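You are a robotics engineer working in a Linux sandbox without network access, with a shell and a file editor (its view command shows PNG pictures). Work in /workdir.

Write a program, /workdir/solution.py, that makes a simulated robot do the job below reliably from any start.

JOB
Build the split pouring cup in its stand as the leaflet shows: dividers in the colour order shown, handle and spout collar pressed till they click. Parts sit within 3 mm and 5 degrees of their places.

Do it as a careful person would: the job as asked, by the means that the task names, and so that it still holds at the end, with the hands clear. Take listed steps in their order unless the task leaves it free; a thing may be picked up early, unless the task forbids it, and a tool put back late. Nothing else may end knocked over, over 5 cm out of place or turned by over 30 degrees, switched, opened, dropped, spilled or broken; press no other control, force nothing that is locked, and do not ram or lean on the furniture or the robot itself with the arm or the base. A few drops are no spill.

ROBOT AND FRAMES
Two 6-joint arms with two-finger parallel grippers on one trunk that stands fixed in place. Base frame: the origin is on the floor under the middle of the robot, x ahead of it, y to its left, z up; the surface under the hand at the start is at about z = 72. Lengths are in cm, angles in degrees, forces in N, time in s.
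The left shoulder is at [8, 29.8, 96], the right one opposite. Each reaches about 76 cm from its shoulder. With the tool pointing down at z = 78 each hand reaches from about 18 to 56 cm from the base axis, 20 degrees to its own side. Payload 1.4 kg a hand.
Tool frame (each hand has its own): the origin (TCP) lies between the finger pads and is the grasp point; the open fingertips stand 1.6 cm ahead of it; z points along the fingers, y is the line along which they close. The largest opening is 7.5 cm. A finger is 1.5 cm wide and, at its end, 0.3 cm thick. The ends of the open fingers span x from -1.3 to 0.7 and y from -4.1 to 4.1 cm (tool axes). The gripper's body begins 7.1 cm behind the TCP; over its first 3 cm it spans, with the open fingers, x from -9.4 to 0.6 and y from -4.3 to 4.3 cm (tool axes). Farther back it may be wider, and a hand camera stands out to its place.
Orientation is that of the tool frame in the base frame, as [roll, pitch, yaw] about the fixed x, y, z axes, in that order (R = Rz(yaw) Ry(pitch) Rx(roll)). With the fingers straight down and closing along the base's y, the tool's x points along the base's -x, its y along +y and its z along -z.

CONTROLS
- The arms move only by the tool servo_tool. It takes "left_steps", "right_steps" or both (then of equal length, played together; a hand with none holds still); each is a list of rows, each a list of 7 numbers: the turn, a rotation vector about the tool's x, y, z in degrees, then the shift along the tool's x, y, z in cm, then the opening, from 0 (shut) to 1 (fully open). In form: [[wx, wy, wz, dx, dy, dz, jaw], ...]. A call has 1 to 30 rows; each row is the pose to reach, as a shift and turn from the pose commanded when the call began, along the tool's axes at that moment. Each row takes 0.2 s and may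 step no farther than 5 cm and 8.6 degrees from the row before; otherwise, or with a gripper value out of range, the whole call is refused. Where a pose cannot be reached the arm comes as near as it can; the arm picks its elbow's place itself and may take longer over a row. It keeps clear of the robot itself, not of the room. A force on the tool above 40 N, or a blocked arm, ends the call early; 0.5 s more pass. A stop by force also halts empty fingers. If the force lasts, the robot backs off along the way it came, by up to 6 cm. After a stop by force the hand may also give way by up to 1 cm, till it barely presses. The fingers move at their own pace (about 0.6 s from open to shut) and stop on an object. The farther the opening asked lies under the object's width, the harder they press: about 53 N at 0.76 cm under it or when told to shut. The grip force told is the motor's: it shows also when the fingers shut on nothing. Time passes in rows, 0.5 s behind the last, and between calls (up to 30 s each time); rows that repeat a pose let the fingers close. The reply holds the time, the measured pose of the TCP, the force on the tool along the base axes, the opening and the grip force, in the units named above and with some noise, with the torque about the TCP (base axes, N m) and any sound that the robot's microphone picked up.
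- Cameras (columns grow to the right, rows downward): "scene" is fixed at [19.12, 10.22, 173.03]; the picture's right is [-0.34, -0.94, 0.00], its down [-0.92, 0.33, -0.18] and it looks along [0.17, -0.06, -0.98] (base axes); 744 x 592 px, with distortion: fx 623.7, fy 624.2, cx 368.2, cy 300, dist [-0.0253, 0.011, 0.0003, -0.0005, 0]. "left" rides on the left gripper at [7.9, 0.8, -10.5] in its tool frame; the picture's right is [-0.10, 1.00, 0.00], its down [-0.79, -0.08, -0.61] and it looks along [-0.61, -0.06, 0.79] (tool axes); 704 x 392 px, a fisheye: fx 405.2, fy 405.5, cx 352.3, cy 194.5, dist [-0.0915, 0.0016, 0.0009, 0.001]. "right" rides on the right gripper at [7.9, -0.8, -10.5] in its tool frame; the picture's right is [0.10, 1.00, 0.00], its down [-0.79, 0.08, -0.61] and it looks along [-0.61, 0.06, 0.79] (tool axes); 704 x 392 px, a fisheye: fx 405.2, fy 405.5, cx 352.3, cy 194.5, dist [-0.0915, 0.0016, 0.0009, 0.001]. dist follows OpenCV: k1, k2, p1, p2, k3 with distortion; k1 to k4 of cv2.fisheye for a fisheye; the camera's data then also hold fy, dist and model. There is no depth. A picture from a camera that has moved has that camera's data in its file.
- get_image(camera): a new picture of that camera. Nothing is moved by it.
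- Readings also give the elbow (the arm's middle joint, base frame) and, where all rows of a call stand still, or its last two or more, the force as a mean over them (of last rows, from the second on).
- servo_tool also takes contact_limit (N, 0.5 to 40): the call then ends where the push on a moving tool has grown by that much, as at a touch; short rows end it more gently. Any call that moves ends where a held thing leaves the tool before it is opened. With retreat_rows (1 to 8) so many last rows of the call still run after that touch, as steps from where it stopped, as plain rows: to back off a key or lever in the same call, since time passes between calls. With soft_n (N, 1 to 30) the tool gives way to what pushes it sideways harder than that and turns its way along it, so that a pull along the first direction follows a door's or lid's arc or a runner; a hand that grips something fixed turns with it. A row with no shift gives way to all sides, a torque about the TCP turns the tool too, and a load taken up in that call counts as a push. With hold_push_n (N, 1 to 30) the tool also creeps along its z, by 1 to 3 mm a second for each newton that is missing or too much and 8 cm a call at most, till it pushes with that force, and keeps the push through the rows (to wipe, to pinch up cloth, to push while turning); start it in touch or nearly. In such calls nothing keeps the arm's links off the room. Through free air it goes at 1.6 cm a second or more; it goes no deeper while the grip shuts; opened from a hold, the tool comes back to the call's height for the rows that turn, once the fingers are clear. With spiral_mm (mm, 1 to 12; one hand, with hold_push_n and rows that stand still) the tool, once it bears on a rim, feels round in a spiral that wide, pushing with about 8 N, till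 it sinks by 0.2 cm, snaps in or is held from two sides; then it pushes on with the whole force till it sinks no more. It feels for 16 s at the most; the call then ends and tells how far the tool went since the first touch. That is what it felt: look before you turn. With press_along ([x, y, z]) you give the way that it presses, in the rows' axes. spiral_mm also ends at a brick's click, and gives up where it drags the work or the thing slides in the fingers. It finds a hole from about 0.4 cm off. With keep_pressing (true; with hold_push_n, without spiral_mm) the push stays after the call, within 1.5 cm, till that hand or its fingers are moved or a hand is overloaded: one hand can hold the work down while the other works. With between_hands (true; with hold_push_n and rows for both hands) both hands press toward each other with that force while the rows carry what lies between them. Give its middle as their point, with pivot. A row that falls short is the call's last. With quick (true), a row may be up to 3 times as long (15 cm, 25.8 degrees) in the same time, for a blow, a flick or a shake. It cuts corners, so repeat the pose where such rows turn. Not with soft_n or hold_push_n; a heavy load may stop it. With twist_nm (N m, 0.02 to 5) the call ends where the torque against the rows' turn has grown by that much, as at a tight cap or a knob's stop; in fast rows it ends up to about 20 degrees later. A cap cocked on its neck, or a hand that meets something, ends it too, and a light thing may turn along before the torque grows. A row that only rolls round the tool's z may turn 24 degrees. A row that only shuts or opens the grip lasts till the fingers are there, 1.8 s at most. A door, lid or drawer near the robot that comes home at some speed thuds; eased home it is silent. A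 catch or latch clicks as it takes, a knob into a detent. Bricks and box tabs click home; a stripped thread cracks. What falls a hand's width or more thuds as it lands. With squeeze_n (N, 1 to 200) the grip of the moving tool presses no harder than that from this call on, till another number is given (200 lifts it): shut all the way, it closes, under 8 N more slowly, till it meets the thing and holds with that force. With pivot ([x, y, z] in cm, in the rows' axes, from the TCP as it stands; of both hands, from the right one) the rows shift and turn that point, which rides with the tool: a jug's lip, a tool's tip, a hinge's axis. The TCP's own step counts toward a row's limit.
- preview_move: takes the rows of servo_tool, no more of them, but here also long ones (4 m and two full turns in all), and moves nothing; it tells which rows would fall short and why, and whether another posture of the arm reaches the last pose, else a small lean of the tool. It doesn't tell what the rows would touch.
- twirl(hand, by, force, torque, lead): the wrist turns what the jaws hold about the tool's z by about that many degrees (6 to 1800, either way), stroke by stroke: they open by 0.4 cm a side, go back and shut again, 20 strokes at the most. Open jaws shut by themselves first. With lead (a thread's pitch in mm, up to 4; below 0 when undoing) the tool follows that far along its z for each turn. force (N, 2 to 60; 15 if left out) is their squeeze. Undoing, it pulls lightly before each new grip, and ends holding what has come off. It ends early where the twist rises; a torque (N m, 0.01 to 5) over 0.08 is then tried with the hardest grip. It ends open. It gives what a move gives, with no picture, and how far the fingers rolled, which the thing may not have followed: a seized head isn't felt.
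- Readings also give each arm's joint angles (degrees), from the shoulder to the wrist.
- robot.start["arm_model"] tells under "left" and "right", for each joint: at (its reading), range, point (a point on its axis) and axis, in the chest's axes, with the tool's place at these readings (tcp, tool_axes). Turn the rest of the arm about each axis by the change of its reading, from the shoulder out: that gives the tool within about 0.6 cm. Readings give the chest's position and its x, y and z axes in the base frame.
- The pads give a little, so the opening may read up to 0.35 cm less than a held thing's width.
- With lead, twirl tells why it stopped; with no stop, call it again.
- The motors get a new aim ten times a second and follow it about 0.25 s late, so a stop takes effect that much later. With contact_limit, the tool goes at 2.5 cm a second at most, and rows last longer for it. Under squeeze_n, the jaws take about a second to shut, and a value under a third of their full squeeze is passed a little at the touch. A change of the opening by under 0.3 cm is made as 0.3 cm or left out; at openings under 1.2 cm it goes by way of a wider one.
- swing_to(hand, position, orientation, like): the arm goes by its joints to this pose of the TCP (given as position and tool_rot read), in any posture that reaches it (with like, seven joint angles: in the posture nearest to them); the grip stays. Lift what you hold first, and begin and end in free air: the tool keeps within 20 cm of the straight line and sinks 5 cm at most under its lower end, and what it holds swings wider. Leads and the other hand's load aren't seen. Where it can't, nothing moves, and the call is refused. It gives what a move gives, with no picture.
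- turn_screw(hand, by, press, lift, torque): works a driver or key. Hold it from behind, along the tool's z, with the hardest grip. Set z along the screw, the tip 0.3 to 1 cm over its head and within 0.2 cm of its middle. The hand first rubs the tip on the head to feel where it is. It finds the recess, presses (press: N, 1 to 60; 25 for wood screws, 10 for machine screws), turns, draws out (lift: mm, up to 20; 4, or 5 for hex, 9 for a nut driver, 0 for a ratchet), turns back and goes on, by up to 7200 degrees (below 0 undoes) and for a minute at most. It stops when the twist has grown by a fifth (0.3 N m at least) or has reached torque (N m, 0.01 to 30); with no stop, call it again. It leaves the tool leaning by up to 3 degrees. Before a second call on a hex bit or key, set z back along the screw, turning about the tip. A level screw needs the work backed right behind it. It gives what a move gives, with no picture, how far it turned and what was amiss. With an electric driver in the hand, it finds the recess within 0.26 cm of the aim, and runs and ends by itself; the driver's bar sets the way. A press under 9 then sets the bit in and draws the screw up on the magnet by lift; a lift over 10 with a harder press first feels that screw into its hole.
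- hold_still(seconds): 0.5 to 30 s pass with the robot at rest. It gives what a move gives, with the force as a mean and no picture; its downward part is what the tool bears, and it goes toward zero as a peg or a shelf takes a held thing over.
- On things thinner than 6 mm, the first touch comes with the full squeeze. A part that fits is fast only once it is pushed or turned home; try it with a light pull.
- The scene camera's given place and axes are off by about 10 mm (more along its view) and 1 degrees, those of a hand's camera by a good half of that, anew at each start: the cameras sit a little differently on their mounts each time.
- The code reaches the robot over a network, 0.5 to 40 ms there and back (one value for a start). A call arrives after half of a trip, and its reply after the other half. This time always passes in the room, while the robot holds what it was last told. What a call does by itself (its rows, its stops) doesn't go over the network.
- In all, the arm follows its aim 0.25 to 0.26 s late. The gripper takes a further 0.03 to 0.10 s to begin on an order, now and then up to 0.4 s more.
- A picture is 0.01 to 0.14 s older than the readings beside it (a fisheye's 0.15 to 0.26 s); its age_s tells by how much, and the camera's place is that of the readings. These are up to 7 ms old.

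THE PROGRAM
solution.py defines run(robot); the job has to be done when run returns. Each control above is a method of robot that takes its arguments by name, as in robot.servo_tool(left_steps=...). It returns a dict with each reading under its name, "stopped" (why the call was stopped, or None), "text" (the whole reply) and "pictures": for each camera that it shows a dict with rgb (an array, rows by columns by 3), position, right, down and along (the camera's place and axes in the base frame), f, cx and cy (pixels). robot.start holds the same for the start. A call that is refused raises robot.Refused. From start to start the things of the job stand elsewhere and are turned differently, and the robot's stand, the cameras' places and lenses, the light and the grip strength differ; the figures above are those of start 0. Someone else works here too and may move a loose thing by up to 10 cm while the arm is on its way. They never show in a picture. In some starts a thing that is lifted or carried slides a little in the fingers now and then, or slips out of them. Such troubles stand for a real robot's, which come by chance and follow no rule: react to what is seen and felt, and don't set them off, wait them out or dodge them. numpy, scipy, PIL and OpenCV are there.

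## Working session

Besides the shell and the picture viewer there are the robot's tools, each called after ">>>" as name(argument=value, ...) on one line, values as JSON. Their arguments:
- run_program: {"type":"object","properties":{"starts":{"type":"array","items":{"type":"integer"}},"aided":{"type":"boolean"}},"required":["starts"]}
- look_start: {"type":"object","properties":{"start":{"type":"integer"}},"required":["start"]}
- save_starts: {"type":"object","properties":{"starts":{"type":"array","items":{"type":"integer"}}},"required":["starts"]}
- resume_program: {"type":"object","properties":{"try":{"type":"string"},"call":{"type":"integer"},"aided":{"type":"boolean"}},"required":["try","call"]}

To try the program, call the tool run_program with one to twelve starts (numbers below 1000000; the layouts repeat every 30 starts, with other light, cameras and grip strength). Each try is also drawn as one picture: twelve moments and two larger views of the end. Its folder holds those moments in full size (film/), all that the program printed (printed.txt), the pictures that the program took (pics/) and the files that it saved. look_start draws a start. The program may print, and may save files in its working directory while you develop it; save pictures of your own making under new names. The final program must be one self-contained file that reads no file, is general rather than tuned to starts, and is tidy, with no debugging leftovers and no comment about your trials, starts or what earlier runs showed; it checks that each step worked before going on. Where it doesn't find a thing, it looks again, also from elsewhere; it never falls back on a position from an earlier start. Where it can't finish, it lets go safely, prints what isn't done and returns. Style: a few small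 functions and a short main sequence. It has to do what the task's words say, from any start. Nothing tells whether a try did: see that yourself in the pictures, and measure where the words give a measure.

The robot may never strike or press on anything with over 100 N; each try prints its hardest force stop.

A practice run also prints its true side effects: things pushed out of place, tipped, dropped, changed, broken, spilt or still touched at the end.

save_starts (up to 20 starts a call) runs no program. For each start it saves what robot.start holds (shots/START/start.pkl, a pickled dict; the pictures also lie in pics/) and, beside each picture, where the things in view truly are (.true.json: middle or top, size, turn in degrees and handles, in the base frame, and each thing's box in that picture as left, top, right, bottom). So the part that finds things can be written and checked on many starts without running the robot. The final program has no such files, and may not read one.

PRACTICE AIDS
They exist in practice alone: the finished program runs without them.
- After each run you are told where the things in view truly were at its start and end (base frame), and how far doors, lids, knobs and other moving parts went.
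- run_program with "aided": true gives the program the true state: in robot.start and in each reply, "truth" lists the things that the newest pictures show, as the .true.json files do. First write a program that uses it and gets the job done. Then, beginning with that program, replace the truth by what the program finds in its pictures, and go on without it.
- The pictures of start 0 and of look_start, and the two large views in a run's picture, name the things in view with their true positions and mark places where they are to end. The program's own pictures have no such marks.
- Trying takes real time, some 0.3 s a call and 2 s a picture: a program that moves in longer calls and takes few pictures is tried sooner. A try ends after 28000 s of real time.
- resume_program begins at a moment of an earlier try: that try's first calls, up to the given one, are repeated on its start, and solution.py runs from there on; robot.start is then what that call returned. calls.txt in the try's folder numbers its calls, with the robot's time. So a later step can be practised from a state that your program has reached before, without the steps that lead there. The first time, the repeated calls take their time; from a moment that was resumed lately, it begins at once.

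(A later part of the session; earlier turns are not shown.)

View /workdir/v/m0.png

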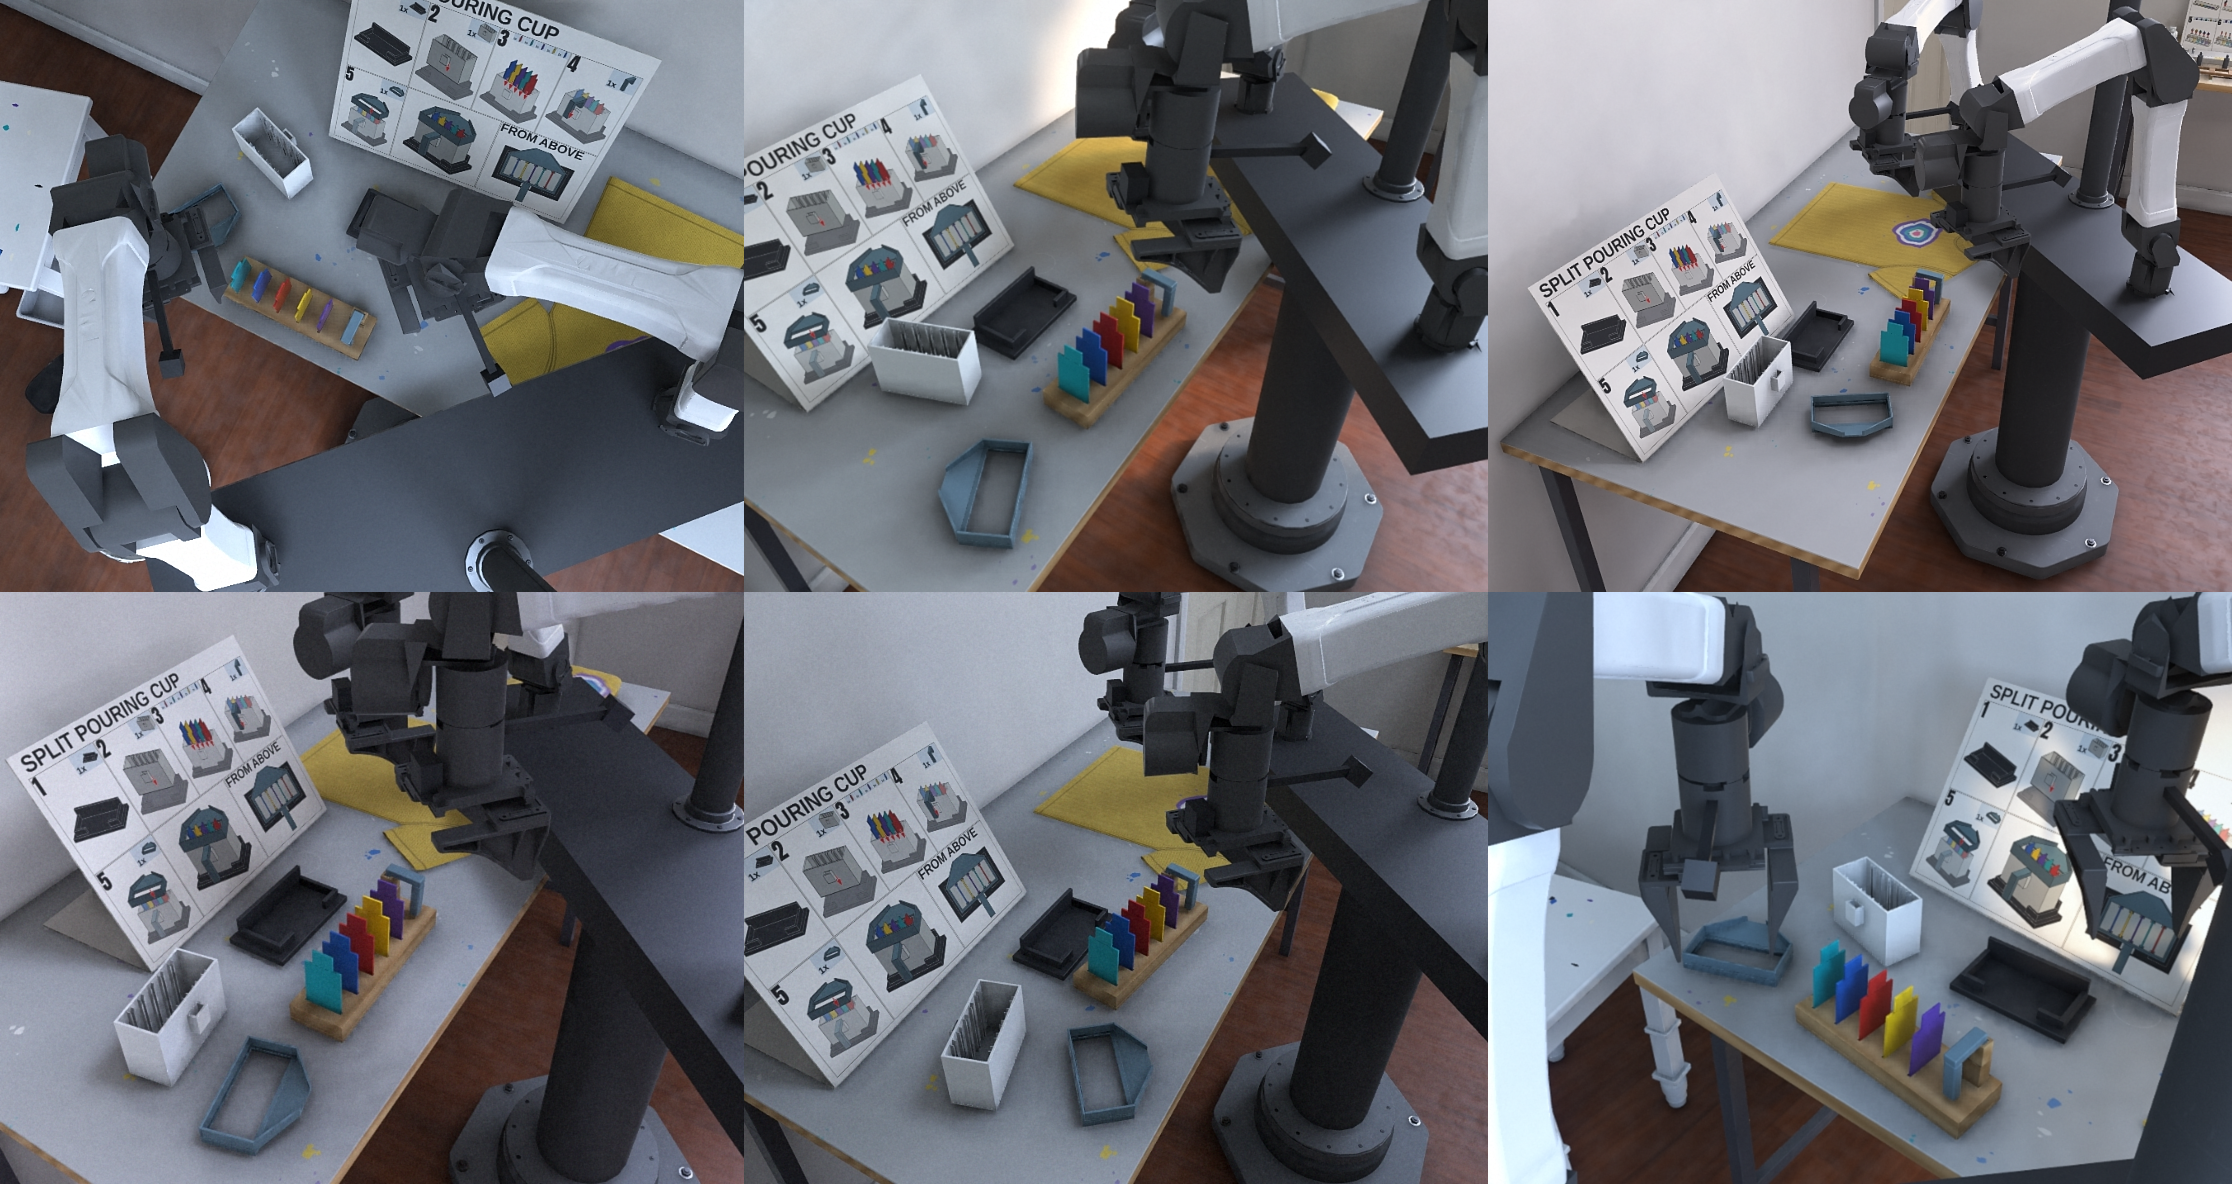

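View /workdir/v/m1.png

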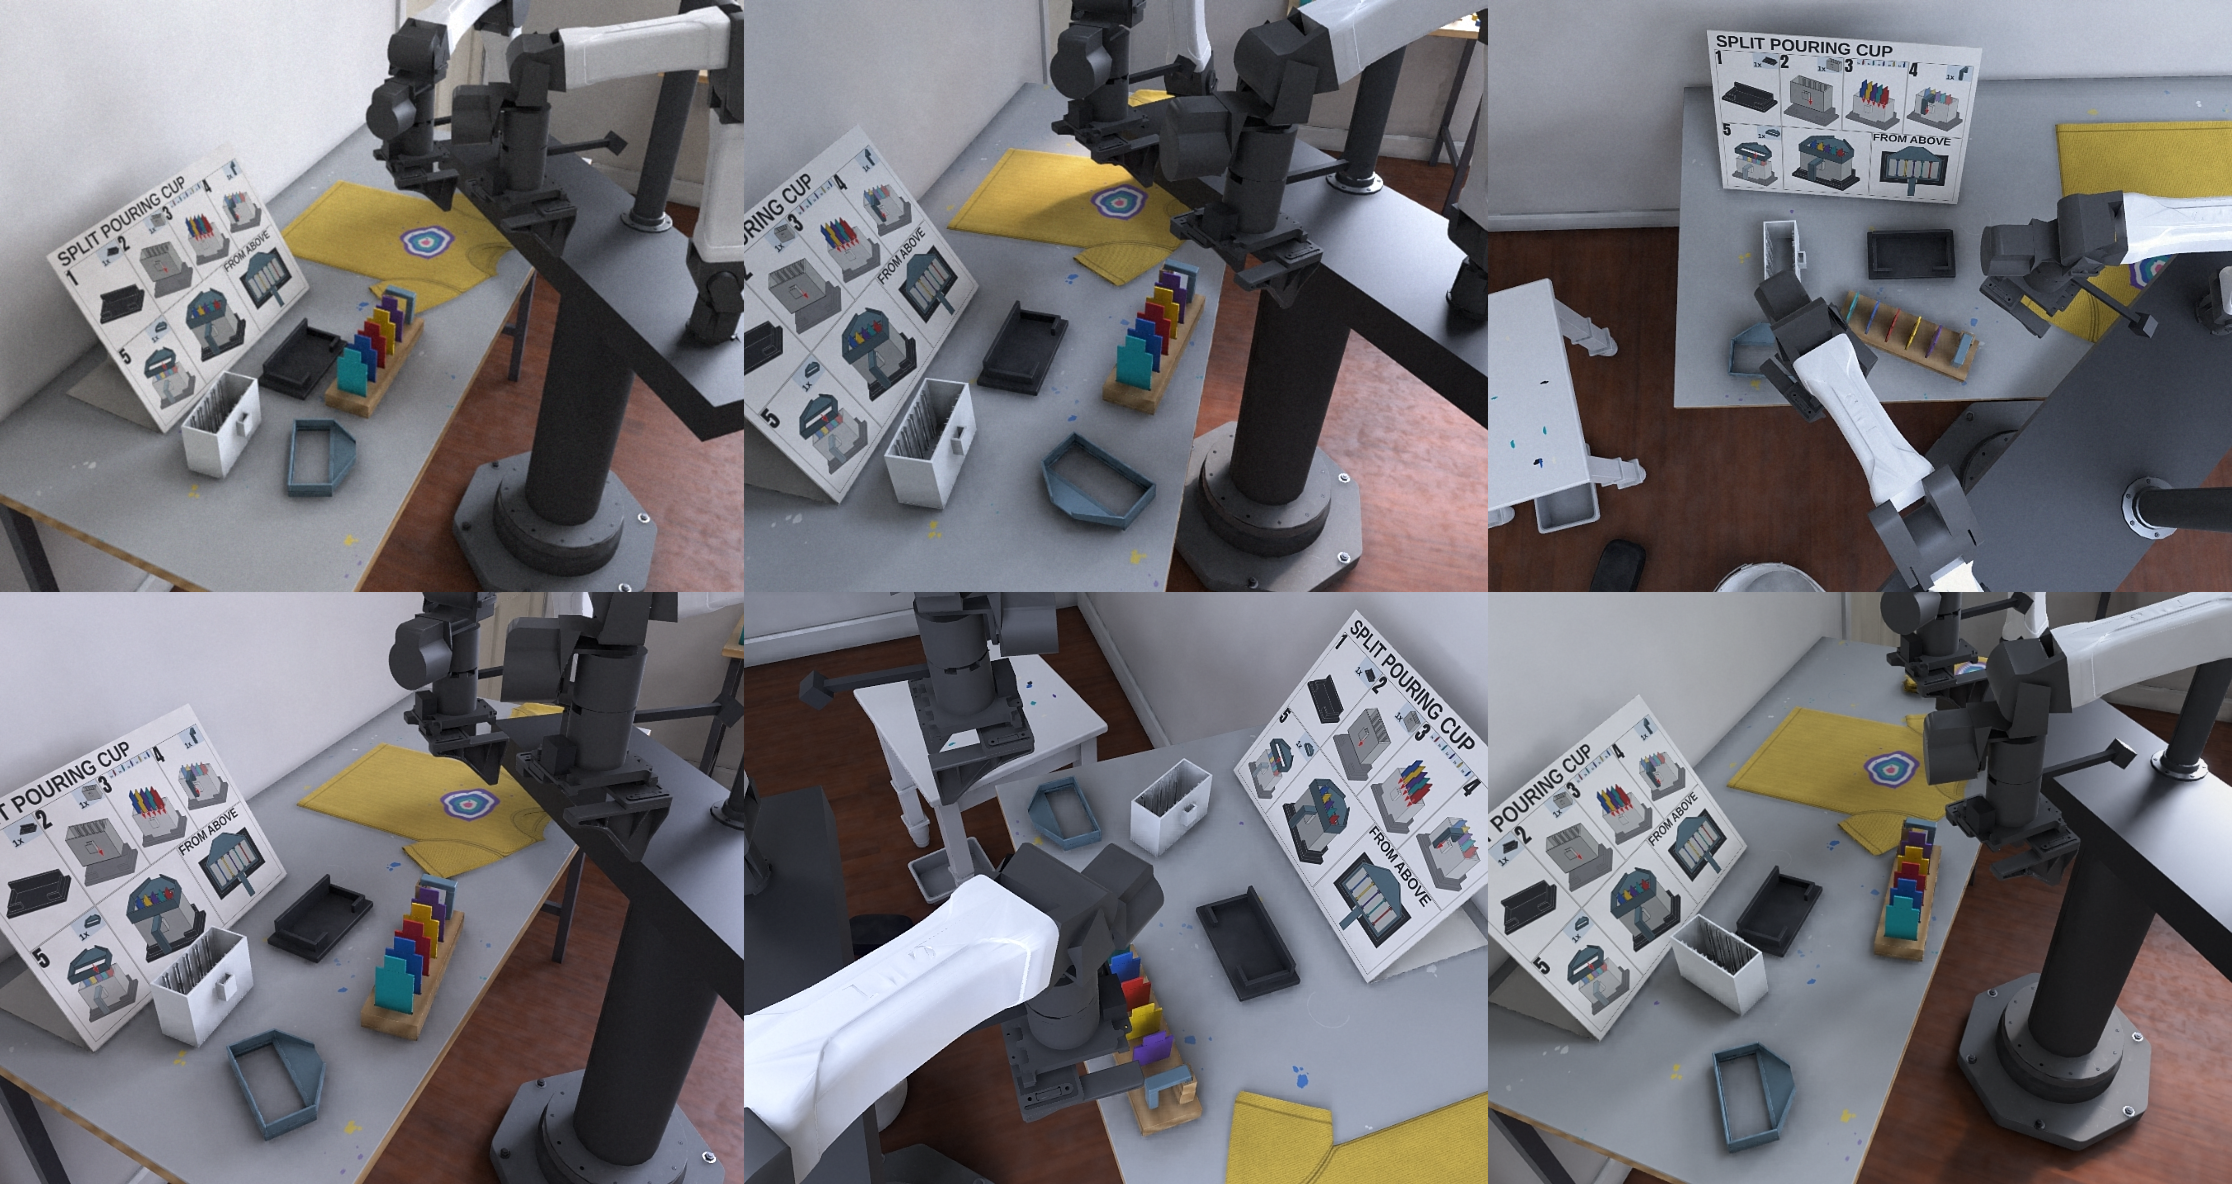

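View /workdir/v/m2.png

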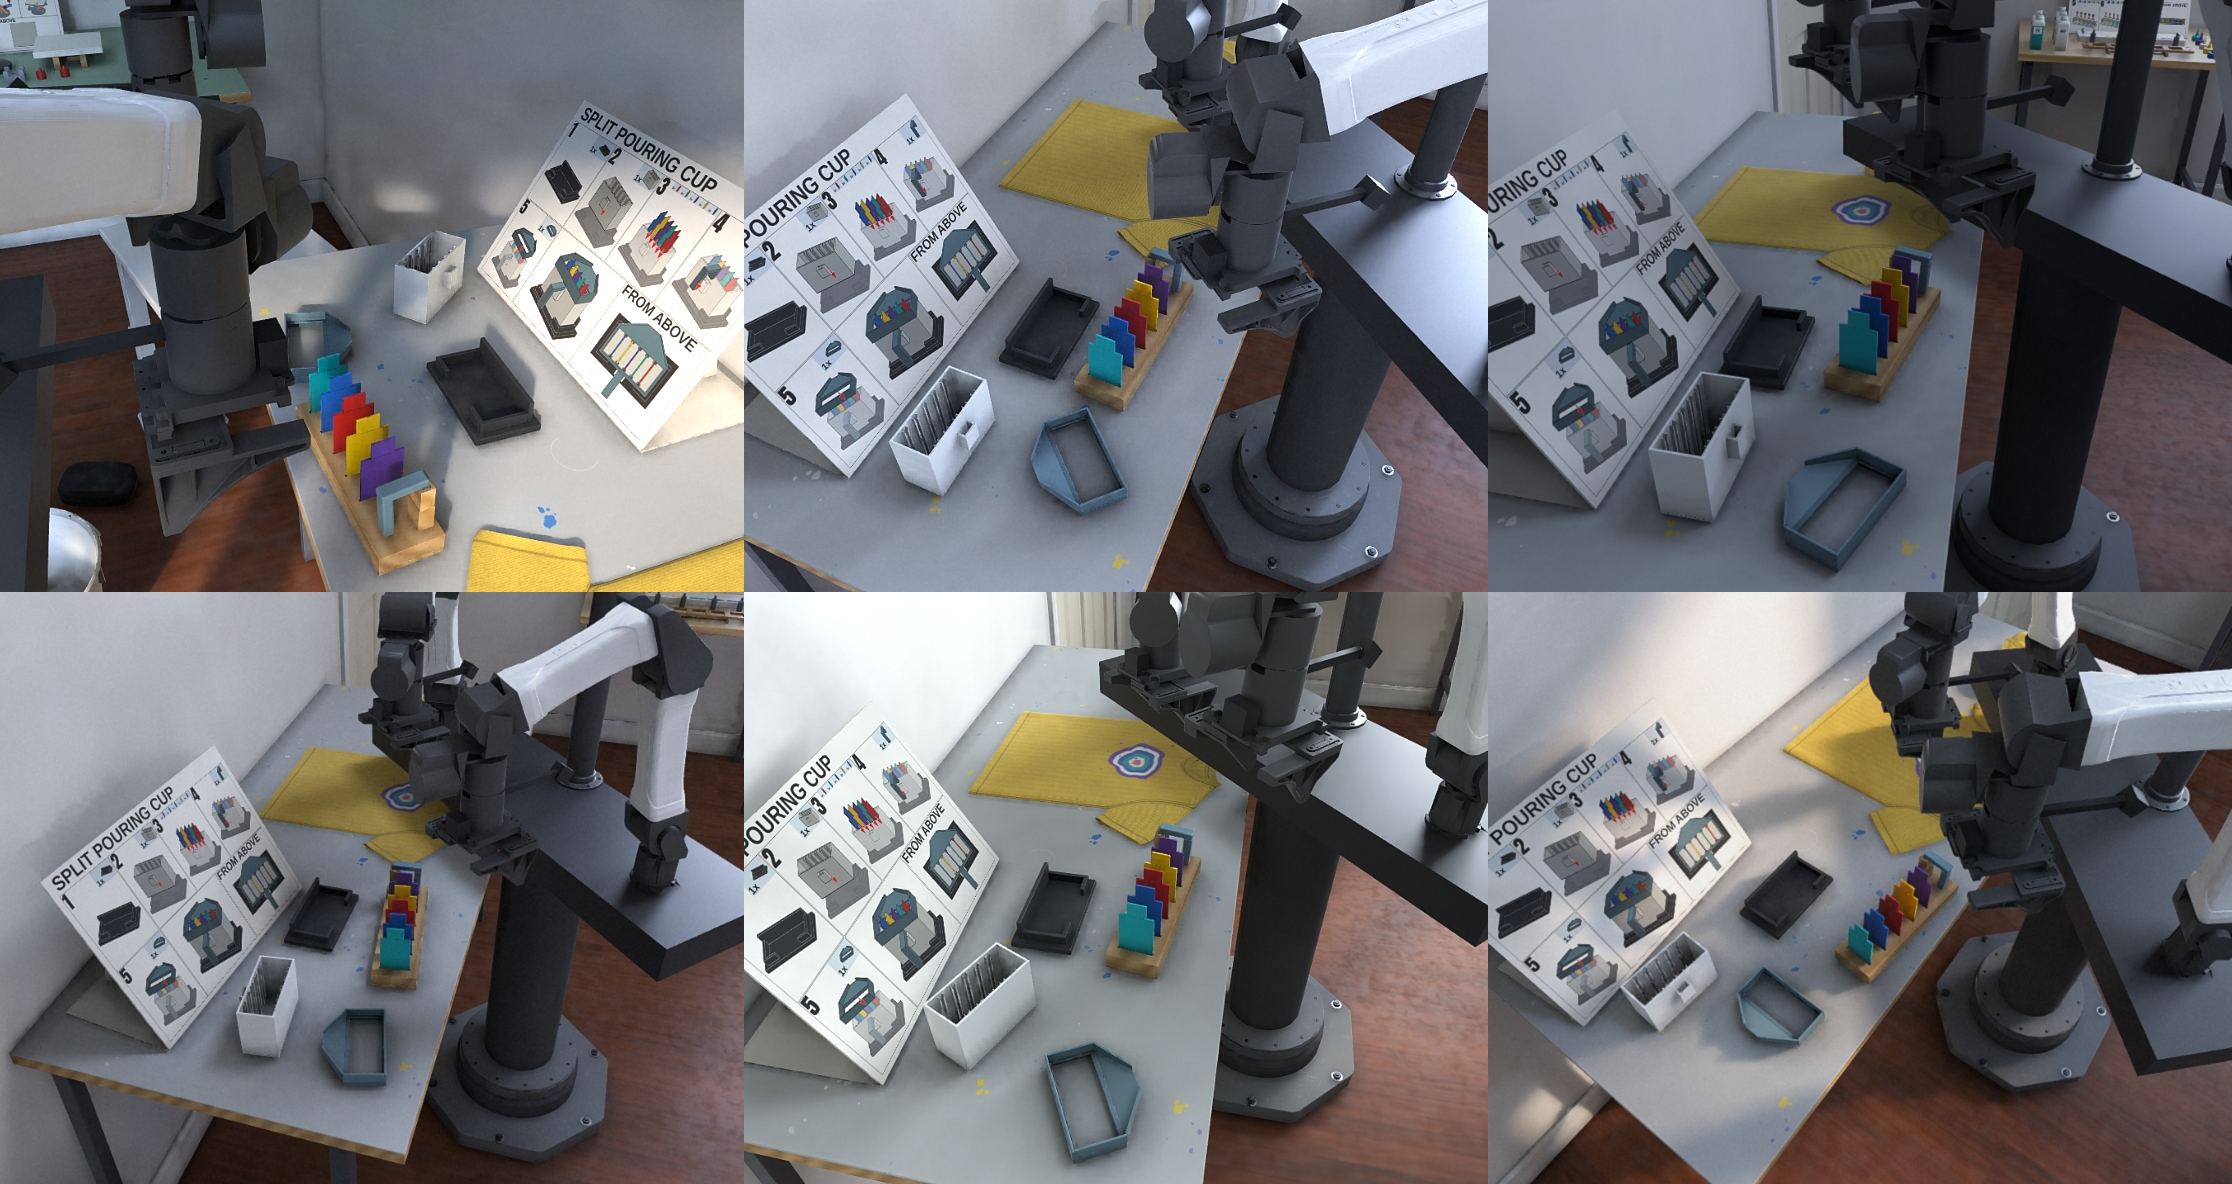

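```bash
cd /workdir && cat > dev/tab.py <<'E'
import pickle, numpy as np, json
def load(s): return pickle.load(open(f'/workdir/shots/{s}/start.pkl','rb'))
for s in range(30):
    t={}
    for c in ['scene','left','right']:
        for th in json.load(open(f'shots/{s}/pics/000_{c}.true.json'))['things']: t[th['name']]=th
    st=load(s)
    def f(n):
        if n not in t: return '      -        '
        th=t[n]; return '%5.1f %5.1f %4d'%(th['centre'][0],th['centre'][1],th['yaw'])
    print('%2d'%s,'| stand',f('cup stand'),'| body',f('split cup body'),'| col',f('spout collar'),'| hold',f('divider holder'),'| leaf',f('split cup leaflet'),'| cam',np.round(st['pictures']['scene']['position']), t['cup stand']['foot_top_z'][0], [n for n in t if not any(k in n for k in ['divider','cup','collar','t-shirt'])])
E
python3 dev/tab.py
```

```text
 0 | stand  45.6  -4.6 -135 | body  63.4  10.3   25 | col  56.5  25.5  103 | hold  38.4  14.5 -135 | leaf  58.9 -21.1 -130 | cam [ 19.  10. 173.] 72.0 []
 1 | stand  52.7   2.5 -135 | body  65.9  11.9  -25 | col  60.7  31.1 -108 | hold  41.0  13.9 -138 | leaf       -         | cam [ 58.  77. 140.] 72.0 []
 2 | stand  56.2   6.0 -135 | body  69.0  17.6 -135 | col  58.0  27.9  -18 | hold  40.2  12.3 -134 | leaf       -         | cam [ 89. 109. 155.] 72.0 []
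 3 | stand  49.1  -8.1 -135 | body  64.2   9.3 -125 | col  56.3  19.7   60 | hold  41.1   2.9 -134 | leaf  60.3 -24.6 -133 | cam [ 57.  70. 141.] 72.0 []
 4 | stand  56.2  -1.1 -135 | body  70.9  18.4   63 | col  56.6  24.1   84 | hold  45.9   4.3 -143 | leaf       -         | cam [ 71.  73. 138.] 72.0 []
 5 | stand  49.1 -15.2 -135 | body  62.8   1.1 -153 | col  61.1  17.8 -114 | hold  41.3   1.7 -141 | leaf  66.0 -26.8 -142 | cam [-19.  12. 135.] 72.0 []
 6 | stand  59.8   2.5 -135 | body  74.5  16.2 -129 | col  62.8  23.4   71 | hold  48.5   6.5 -133 | leaf  74.6 -10.5 -136 | cam [ 83.  97. 155.] 72.0 []
 7 | stand  52.7  -4.6 -135 | body  69.6   8.0 -131 | col  56.6  20.5  -71 | hold  36.2   4.6 -144 | leaf  73.8 -14.4 -135 | cam [ 80.  64. 139.] 72.0 []
 8 | stand  49.1  -8.1 -135 | body  63.0   8.5  -44 | col  55.2  21.2 -140 | hold  39.9   3.4 -159 | leaf       -         | cam [ 27.  29. 203.] 72.0 []
 9 | stand  56.2  -8.1 -135 | body  72.9   5.4 -130 | col  66.1  18.9  103 | hold  45.9   5.1 -124 | leaf       -         | cam [ 68.  71. 136.] 72.0 []
10 | stand  65.5   9.0  -90 | body  63.8  32.1   30 | col  48.0  39.3   92 | hold  47.1   1.0  -90 | leaf       -         | cam [ 33. -33. 155.] 72.0 []
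11 | stand  63.3  -8.1 -135 | body  74.2   0.7  -61 | col  75.9  19.7   82 | hold  43.3  -2.4 -126 | leaf       -         | cam [ 81.  61. 146.] 72.0 []Traceback (most recent call last):
  File "/workdir/dev/tab.py", line 11, in <module>
    print('%2d'%s,'| stand',f('cup stand'),'| body',f('split cup body'),'| col',f('spout collar'),'| hold',f('divider holder'),'| leaf',f('split cup leaflet'),'| cam',np.round(st['pictures']['scene']['position']), t['cup stand']['foot_top_z'][0], [n for n in t if not any(k in n for k in ['divider','cup','collar','t-shirt'])])
                                                                                                                                                                                                                      ~^^^^^^^^^^^^^
KeyError: 'cup stand'
```

```bash
cd /workdir && sed -i "s/t\['cup stand'\]\['foot_top_z'\]\[0\]/t['split cup body']['foot_top_z'][0] if 'split cup body' in t else None/" dev/tab.py && python3 dev/tab.py | tail -18
```

```text
12 | stand       -         | body  68.2  41.1   40 | col  48.6  34.6 -103 | hold  47.3  11.0  -84 | leaf       -         | cam [ 29. -42. 134.] 72.0 []
13 | stand  52.7  -4.6 -135 | body  69.9   9.5 -136 | col  57.3  17.2  -89 | hold  41.8   1.4 -139 | leaf       -         | cam [ 69.  59. 146.] 72.0 []
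14 | stand  52.7  -4.6 -135 | body  67.3  11.8 -136 | col  59.4  22.2 -156 | hold  38.9   2.3 -147 | leaf  71.0 -11.8 -135 | cam [ 86.  65. 127.] 72.0 []
15 | stand  49.1  -1.0 -135 | body  66.9  16.9   52 | col  57.8  27.7 -119 | hold  39.6   9.8 -126 | leaf       -         | cam [ 90.  94. 159.] 72.0 []
16 | stand  52.7   2.5 -135 | body  69.8  14.9   21 | col  63.5  31.6   75 | hold  40.5  10.7 -142 | leaf       -         | cam [ 83.  68. 139.] 72.0 []
17 | stand  59.7   2.5 -135 | body  77.9  18.5 -138 | col  63.7  23.9  -47 | hold  41.9  10.7 -141 | leaf       -         | cam [ 58.  64. 159.] 72.0 []
18 | stand  52.7  -4.6 -135 | body  61.6  10.3  -23 | col  56.8  26.3 -128 | hold  38.6   2.1 -151 | leaf  63.6 -18.8 -134 | cam [ 70.  81. 123.] 72.0 []
19 | stand  52.7   2.5 -135 | body  63.5  13.4   48 | col  62.8  37.4   64 | hold  40.8   7.4 -129 | leaf  66.9 -11.4 -131 | cam [ 77.  75. 139.] 72.0 []
20 | stand  56.2  -1.1 -135 | body  70.6  16.6   31 | col  60.3  27.0  154 | hold  46.4   8.3 -138 | leaf       -         | cam [ 65.  64. 152.] 72.0 []
21 | stand  52.7 -11.7 -135 | body  64.5   1.3  122 | col  60.6  23.6  108 | hold  42.8   2.9 -135 | leaf       -         | cam [ 78.  65. 140.] 72.0 []
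22 | stand  56.2  -8.1 -135 | body  68.9   5.5   20 | col  57.5  15.1  121 | hold  41.3   2.2 -124 | leaf       -         | cam [-18.  -7. 133.] 72.0 []
23 | stand  56.2   6.0 -135 | body  79.6  25.3  -40 | col  60.2  29.6  122 | hold  37.3  12.9 -126 | leaf       -         | cam [ 77. 106. 168.] 72.0 []
24 | stand  56.2  -1.0 -135 | body  75.0  18.0  -27 | col  54.6  25.8   94 | hold  39.2   6.8 -139 | leaf       -         | cam [ 72.  91. 174.] 72.0 []
25 | stand  49.1  -1.0 -135 | body  62.3  11.1  -75 | col  55.1  26.3  -56 | hold  37.6   7.5 -116 | leaf       -         | cam [ 68.  66. 145.] 72.0 []
26 | stand  49.1  -1.0 -135 | body  62.0  10.5  -80 | col  55.0  25.3   33 | hold  33.2   8.5 -144 | leaf  59.3 -18.1 -134 | cam [ 55.  86. 131.] 72.0 []
27 | stand  52.7  -4.6 -135 | body  69.6   8.2  110 | col  55.8  19.2   85 | hold  38.3   4.5 -143 | leaf       -         | cam [ 43.  77. 134.] 72.0 []
28 | stand  56.2  -8.1 -135 | body  68.5   2.3   40 | col  64.5  16.6    5 | hold  46.1  -1.2 -128 | leaf  70.3 -20.1 -135 | cam [ 68.  67. 135.] 72.0 []
29 | stand  52.7  -4.6 -135 | body  69.7  12.8   86 | col  57.1  20.9 -128 | hold  43.0   2.5 -131 | leaf       -         | cam [ 72.  98. 154.] 72.0 []
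```

>>> look_start(start=5)

```text
t: 0.0
left_position: [35.49, 17.5, 94.17]
left_tool_rot: [179.8, 0.4, 179.9]
left_contact_force: [-0.3, -0.2, 0.4]
left_ft_torque: [0.01, 0.0, 0.0]
left_width: 7.5
left_grip_force: 0.1
left_joint angles: [20.4, 19.7, 0.0, 90.0, 70.0, 90.3, 20.3]
left_elbow: [16.19, 26.18, 120.88]
right_position: [34.26, -19.08, 94.14]
right_tool_rot: [179.8, -0.7, -179.9]
right_contact_force: [0.5, -0.1, 0.3]
right_ft_torque: [0.02, -0.03, 0.05]
right_width: 7.5
right_grip_force: 0.0
right_joint angles: [18.3, 16.8, 0.0, 94.1, 69.7, 89.6, 18.2]
right_elbow: [15.2, -27.0, 121.31]
chest position: [0.01, 0.01, 96.02]
chest axes: [[1.0, 0.0, 0.0], [0.0, 1.0, 0.0], [0.0, 0.0, 1.0]]
pictures: runs/003_start5/pics/000_scene.png, runs/003_start5/pics/000_right.png, runs/003_start5/pics/000_left.png
```

View /workdir/runs/003_start5/pics/000_scene.png

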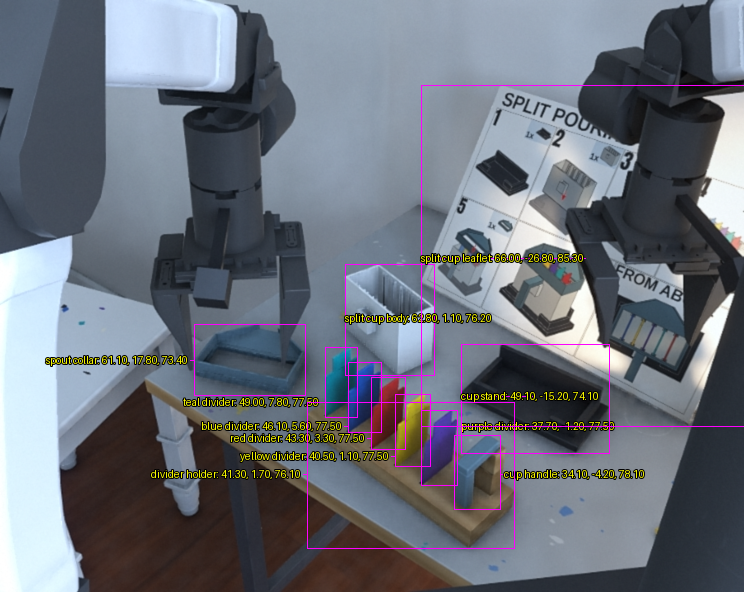

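```bash
cd /workdir && cat > dev/crop.py <<'E'
import sys, pickle, numpy as np, cv2
from PIL import Image
def load(s): return pickle.load(open(f'/workdir/shots/{s}/start.pkl','rb'))
a=load(8)['pictures']['scene']['rgb'][20:215,210:505]
b=load(5)['pictures']['scene']['rgb'][240:560,150:620]
a=cv2.resize(a,None,fx=5,fy=5,interpolation=cv2.INTER_CUBIC)
b=cv2.resize(b,None,fx=3.5,fy=3.5,interpolation=cv2.INTER_CUBIC)
Image.fromarray(a).save('v/a.png');Image.fromarray(b).save('v/b.png')
E
python3 dev/crop.py
```

```text
(no output)
```

View /workdir/v/a.png

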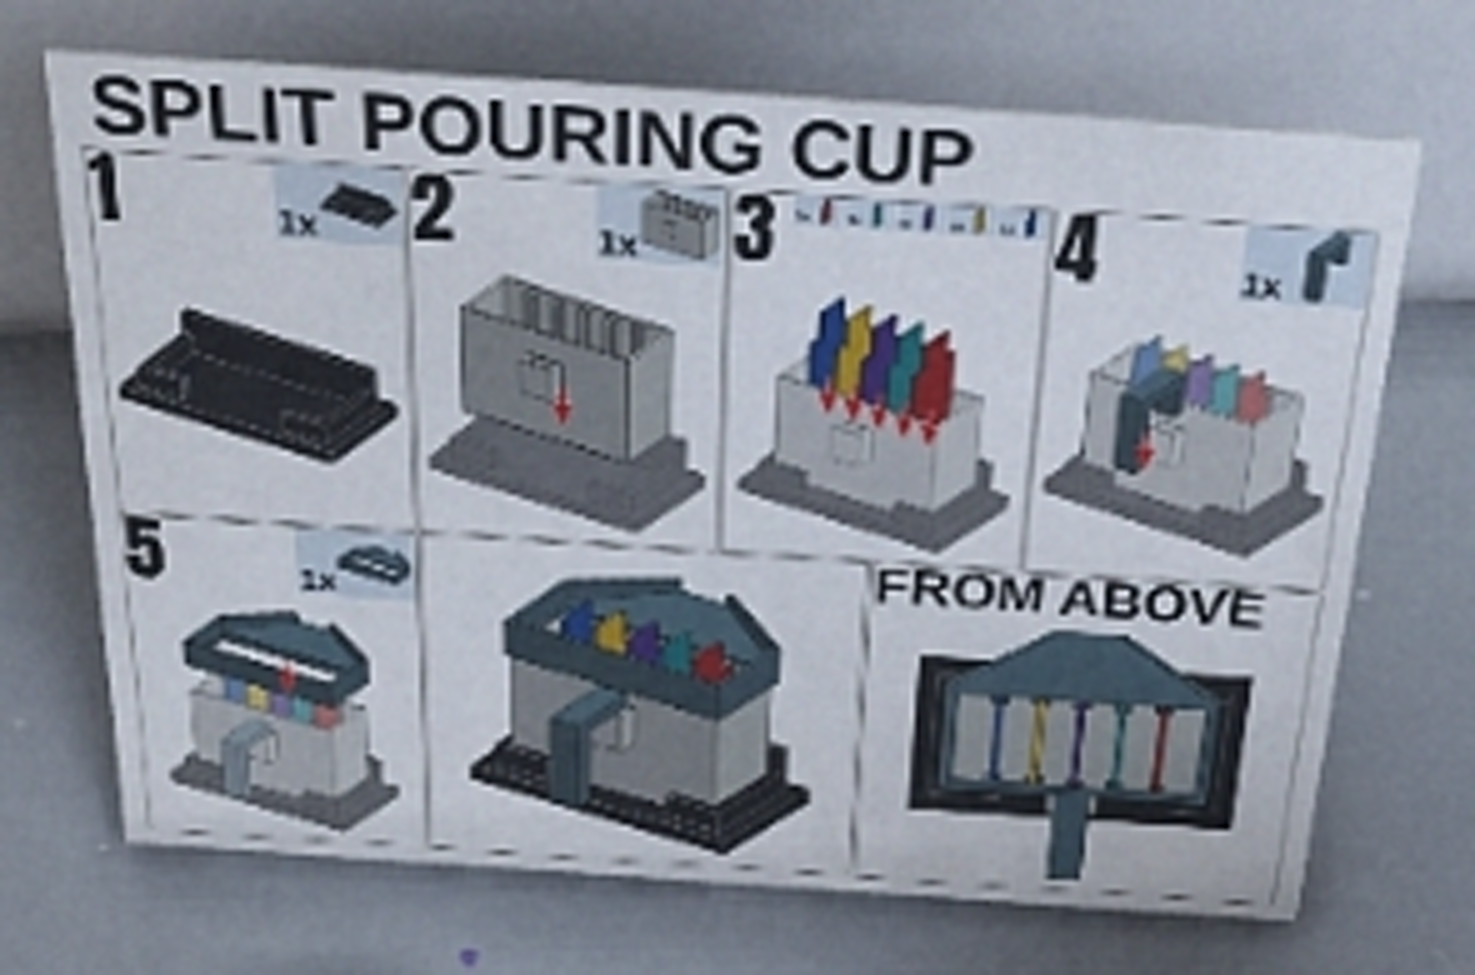

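View /workdir/v/b.png

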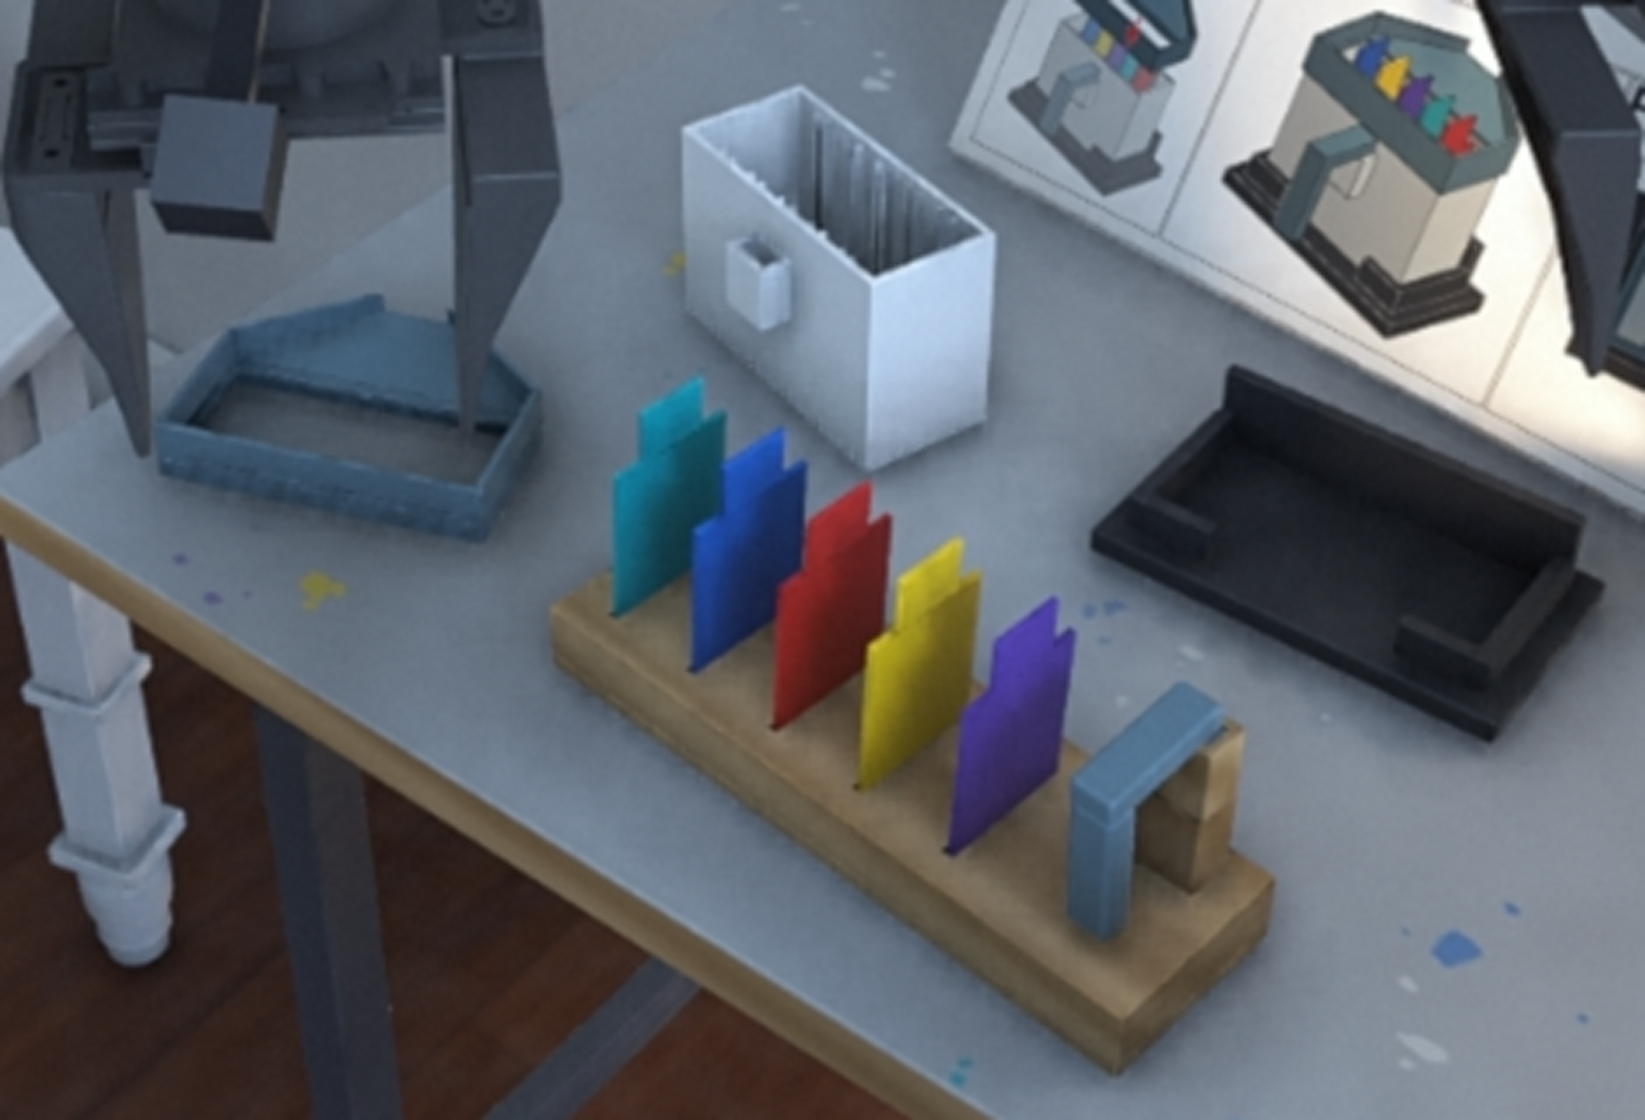

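```bash
cd /workdir && cat > dev/kin.py <<'E'
import numpy as np
from scipy.spatial.transform import Rotation as Rot
def pose(p=(0,0,0), R=None):
    T=np.eye(4); T[:3,3]=p
    if R is not None: T[:3,:3]=R
    return T
def rv(v):
    v=np.radians(np.asarray(v,float)); a=np.linalg.norm(v)
    if a<1e-12: return np.eye(3)
    x,y,z=v/a; K=np.array([[0,-z,y],[z,0,-x],[-y,x,0]])
    return np.eye(3)+np.sin(a)*K+(1-np.cos(a))*K@K
def lg(R): return Rot.from_matrix(R[:3,:3]).as_rotvec(degrees=True)
def rpy(a): return Rot.from_euler('xyz',a,degrees=True).as_matrix()
def to_rpy(R): return Rot.from_matrix(R[:3,:3]).as_euler('xyz',degrees=True)
inv=np.linalg.inv
J=[0,1,3,4,5,6]
class Arm:
    def __init__(s,start,hand):
        m=start['arm_model'][hand]; c=np.array([0,0,96.0])
        s.at=np.array(m['at'])[J]; s.range=np.array(m['range'])[J]
        s.pt=np.array(m['point'])[J]+c; s.ax=np.array(m['axis'])[J]; s.ax/=np.linalg.norm(s.ax,axis=1)[:,None]
        s.T0=pose(np.array(m['tcp'])+c, Rot.from_matrix(np.array(m['tool_axes']).T).as_matrix())
    def fk(s,q,jac=False):
        T=np.eye(4); P=[];A=[]
        for i in range(6):
            P.append(T[:3,:3]@s.pt[i]+T[:3,3]);A.append(T[:3,:3]@s.ax[i])
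            R=rv(s.ax[i]*(q[i]-s.at[i])); T=T@pose(s.pt[i]-R@s.pt[i],R)
        T=T@s.T0
        if not jac: return T
        P=np.array(P);A=np.array(A)
        return T,np.vstack([np.cross(A,T[:3,3]-P).T*np.pi/180,A.T]),P
    def ik(s,T,q,n=60,margin=0):
        q=np.array(q,float)
        for _ in range(n):
            F,Jm,_p=s.fk(q,True)
            e=np.r_[T[:3,3]-F[:3,3],lg(T[:3,:3]@F[:3,:3].T)]
            if np.abs(e).max()<1e-3: break
            d=np.linalg.solve(Jm.T@Jm+1e-4*np.eye(6),Jm.T@e)
            q=np.clip(q+d*min(1,20/np.abs(d).max()),s.range[:,0]+margin,s.range[:,1]-margin)
        return q,np.abs(e).max()
def tool(p,az,tilt,roll=0):
    """az: heading the fingers lean to; tilt from straight down; roll about tool z"""
    R=rv([0,0,az])@rv([0,-tilt,0])@np.diag([-1.,1,-1])@rv([0,0,roll])
    return pose(p,R)
E
cat > dev/t1.py <<'E'
import pickle,sys; sys.path.insert(0,'dev')
from kin import *
np.set_printoptions(precision=2,suppress=True,linewidth=150)
def load(s): return pickle.load(open(f'/workdir/shots/{s}/start.pkl','rb'))
for h in ['left','right']:
    a=Arm(load(0),h)
    for s in [1,5,8,10,12]:
        st=load(s); m=st['arm_model'][h]
        T=a.fk(np.array(m['at'])[J]); print(h,s,T[:3,3]-st[h+'_position'],lg(T[:3,:3].T@rpy(st[h+'_tool_rot'])))
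    for q in ([0,0,0,0,90,0],[0,0,90,0,90,0],[0,0,90,90,90,0]):
        T,Jm,P=a.fk(q,True); print(q);print(P);print(T); print(Jm[3:])
for s in range(6):
    st=load(s)
    for h in ['left','right']:
        p=st['pictures'][h]; T=pose(st[h+'_position'],rpy(st[h+'_tool_rot']))
        C=pose(p['position'],np.c_[p['right'],p['down'],p['along']])
        X=inv(T)@C; print(s,h,X[:3,3],lg(X),p['f'],p['fy'],p['cx'],p['cy'],p['dist'],p['rgb'].shape)
E
python3 dev/t1.py
```

```text
left 1 [ 0.04 -0.02  0.  ] [ 0.02 -0.02 -0.01]
left 5 [0. 0. 0.] [-0.01  0.01  0.01]
left 8 [ 0.01 -0.03  0.  ] [-0.01  0.01  0.05]
left 10 [ 0.01 -0.01  0.01] [ 0.04  0.03 -0.05]
left 12 [-0.01 -0.   -0.  ] [-0.03  0.02 -0.04]
[0, 0, 0, 0, 90, 0]
[[  6.    30.    91.91]
 [  8.    30.    96.  ]
 [  8.01  30.   122.4 ]
 [  2.01  30.   146.89]
 [ -1.95  30.   154.29]
 [  2.    30.   157.82]]
[[  1.     0.    -0.     6.4 ]
 [ -0.     1.     0.    30.  ]
 [  0.    -0.     1.   170.92]
 [  0.     0.     0.     1.  ]]
[[ 0.  0.  0.  0. -1.  0.]
 [ 0.  1.  1.  1.  0. -0.]
 [-1.  0. -0.  0. -0. -1.]]
[0, 0, 90, 0, 90, 0]
[[  6.    30.    91.91]
 [  8.    30.    96.  ]
 [  8.01  30.   122.4 ]
 [ 32.5   30.   128.4 ]
 [ 39.89  30.   132.35]
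 [ 43.43  29.99 128.41]]
[[  0.     0.     1.    56.52]
 [ -0.     1.    -0.    30.  ]
 [ -1.    -0.     0.   124.  ]
 [  0.     0.     0.     1.  ]]
[[ 0.  0.  0.  0. -0. -1.]
 [ 0.  1.  1.  1. -0. -0.]
 [-1.  0. -0. -0.  1. -0.]]
[0, 0, 90, 90, 90, 0]
[[  6.    30.    91.91]
 [  8.    30.    96.  ]
 [  8.01  30.   122.4 ]
 [ 32.5   30.   128.4 ]
 [ 36.45  30.   121.01]
 [ 32.51  29.99 117.47]]
[[ -1.    -0.     0.    28.1 ]
 [ -0.     1.     0.    30.  ]
 [ -0.     0.    -1.   104.38]
 [  0.     0.     0.     1.  ]]
[[ 0.  0.  0.  0.  1. -0.]
 [ 0.  1.  1.  1. -0. -0.]
 [-1.  0. -0. -0.  0.  1.]]
right 1 [-0.02 -0.01 -0.01] [-0.04 -0.05 -0.07]
right 5 [-0.01 -0.    0.  ] [-0.05  0.03  0.03]
right 8 [0.01 0.01 0.01] [-0.05 -0.01  0.03]
right 10 [ 0.01  0.   -0.01] [ 0.01 -0.   -0.01]
right 12 [ 0.02  0.02 -0.01] [0.03 0.03 0.  ]
[0, 0, 0, 0, 90, 0]
[[  6.   -30.    91.91]
 [  8.   -30.    96.  ]
 [  8.   -30.   122.4 ]
 [  2.   -30.   146.91]
 [ -1.94 -30.   154.31]
 [  2.   -30.01 157.84]]
[[  1.    -0.     0.     6.4 ]
 [  0.     1.    -0.   -30.  ]
 [ -0.     0.     1.   170.94]
 [  0.     0.     0.     1.  ]]
[[ 0. -0. -0. -0.  1.  0.]
 [ 0.  1.  1.  1.  0. -0.]
 [ 1.  0. -0. -0. -0.  1.]]
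[0, 0, 90, 0, 90, 0]
[[  6.   -30.    91.91]
 [  8.   -30.    96.  ]
 [  8.   -30.   122.4 ]
 [ 32.5  -30.   128.4 ]
 [ 39.91 -30.   132.34]
 [ 43.43 -30.   128.4 ]]
[[ -0.     0.     1.    56.54]
 [  0.     1.    -0.   -30.  ]
 [ -1.     0.    -0.   124.  ]
 [  0.     0.     0.     1.  ]]
[[ 0. -0. -0. -0. -0.  1.]
 [ 0.  1.  1.  1.  0. -0.]
 [ 1.  0. -0. -0. -1. -0.]]
[0, 0, 90, 90, 90, 0]
[[  6.   -30.    91.91]
 [  8.   -30.    96.  ]
 [  8.   -30.   122.4 ]
 [ 32.5  -30.   128.4 ]
 [ 36.45 -30.   121.  ]
 [ 32.5  -30.   117.47]]
[[ -1.    -0.    -0.    28.1 ]
 [ -0.     1.    -0.   -30.  ]
 [  0.    -0.    -1.   104.37]
 [  0.     0.     0.     1.  ]]
[[ 0. -0. -0. -0. -1. -0.]
 [ 0.  1.  1.  1.  0. -0.]
 [ 1.  0. -0. -0.  0. -1.]]
0 left [  7.94   0.78 -10.5 ] [-28.32 -31.32  91.85] 405.2 405.5 352.3 194.5 [-0.09  0.    0.    0.  ] (392, 704, 3)
0 right [  8.05  -0.79 -10.51] [-30.46 -27.69  81.13] 405.2 405.5 352.3 194.5 [-0.09  0.    0.    0.  ] (392, 704, 3)
1 left [  8.05   0.73 -10.38] [-28.49 -31.33  91.66] 405.2 405.5 352.3 194.5 [-0.09  0.    0.    0.  ] (392, 704, 3)
1 right [  8.05  -0.8  -10.49] [-30.55 -27.73  81.03] 405.2 405.5 352.3 194.5 [-0.09  0.    0.    0.  ] (392, 704, 3)
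2 left [  7.95   0.76 -10.48] [-28.6  -31.38  91.77] 405.2 405.5 352.3 194.5 [-0.09  0.    0.    0.  ] (392, 704, 3)
2 right [  8.03  -0.76 -10.47] [-30.68 -27.67  81.05] 405.2 405.5 352.3 194.5 [-0.09  0.    0.    0.  ] (392, 704, 3)
3 left [  7.87   0.82 -10.48] [-28.49 -31.42  91.84] 405.2 405.5 352.3 194.5 [-0.09  0.    0.    0.  ] (392, 704, 3)
3 right [  7.94  -0.9  -10.47] [-30.66 -27.72  81.09] 405.2 405.5 352.3 194.5 [-0.09  0.    0.    0.  ] (392, 704, 3)
4 left [  7.9    0.82 -10.49] [-28.47 -31.28  91.78] 405.2 405.5 352.3 194.5 [-0.09  0.    0.    0.  ] (392, 704, 3)
4 right [  7.82  -0.77 -10.5 ] [-30.58 -27.7   81.12] 405.2 405.5 352.3 194.5 [-0.09  0.    0.    0.  ] (392, 704, 3)
5 left [  7.96   0.78 -10.5 ] [-28.42 -31.4   91.69] 405.2 405.5 352.3 194.5 [-0.09  0.    0.    0.  ] (392, 704, 3)
5 right [  7.99  -0.68 -10.5 ] [-30.55 -27.78  81.01] 405.2 405.5 352.3 194.5 [-0.09  0.    0.    0.  ] (392, 704, 3)
```

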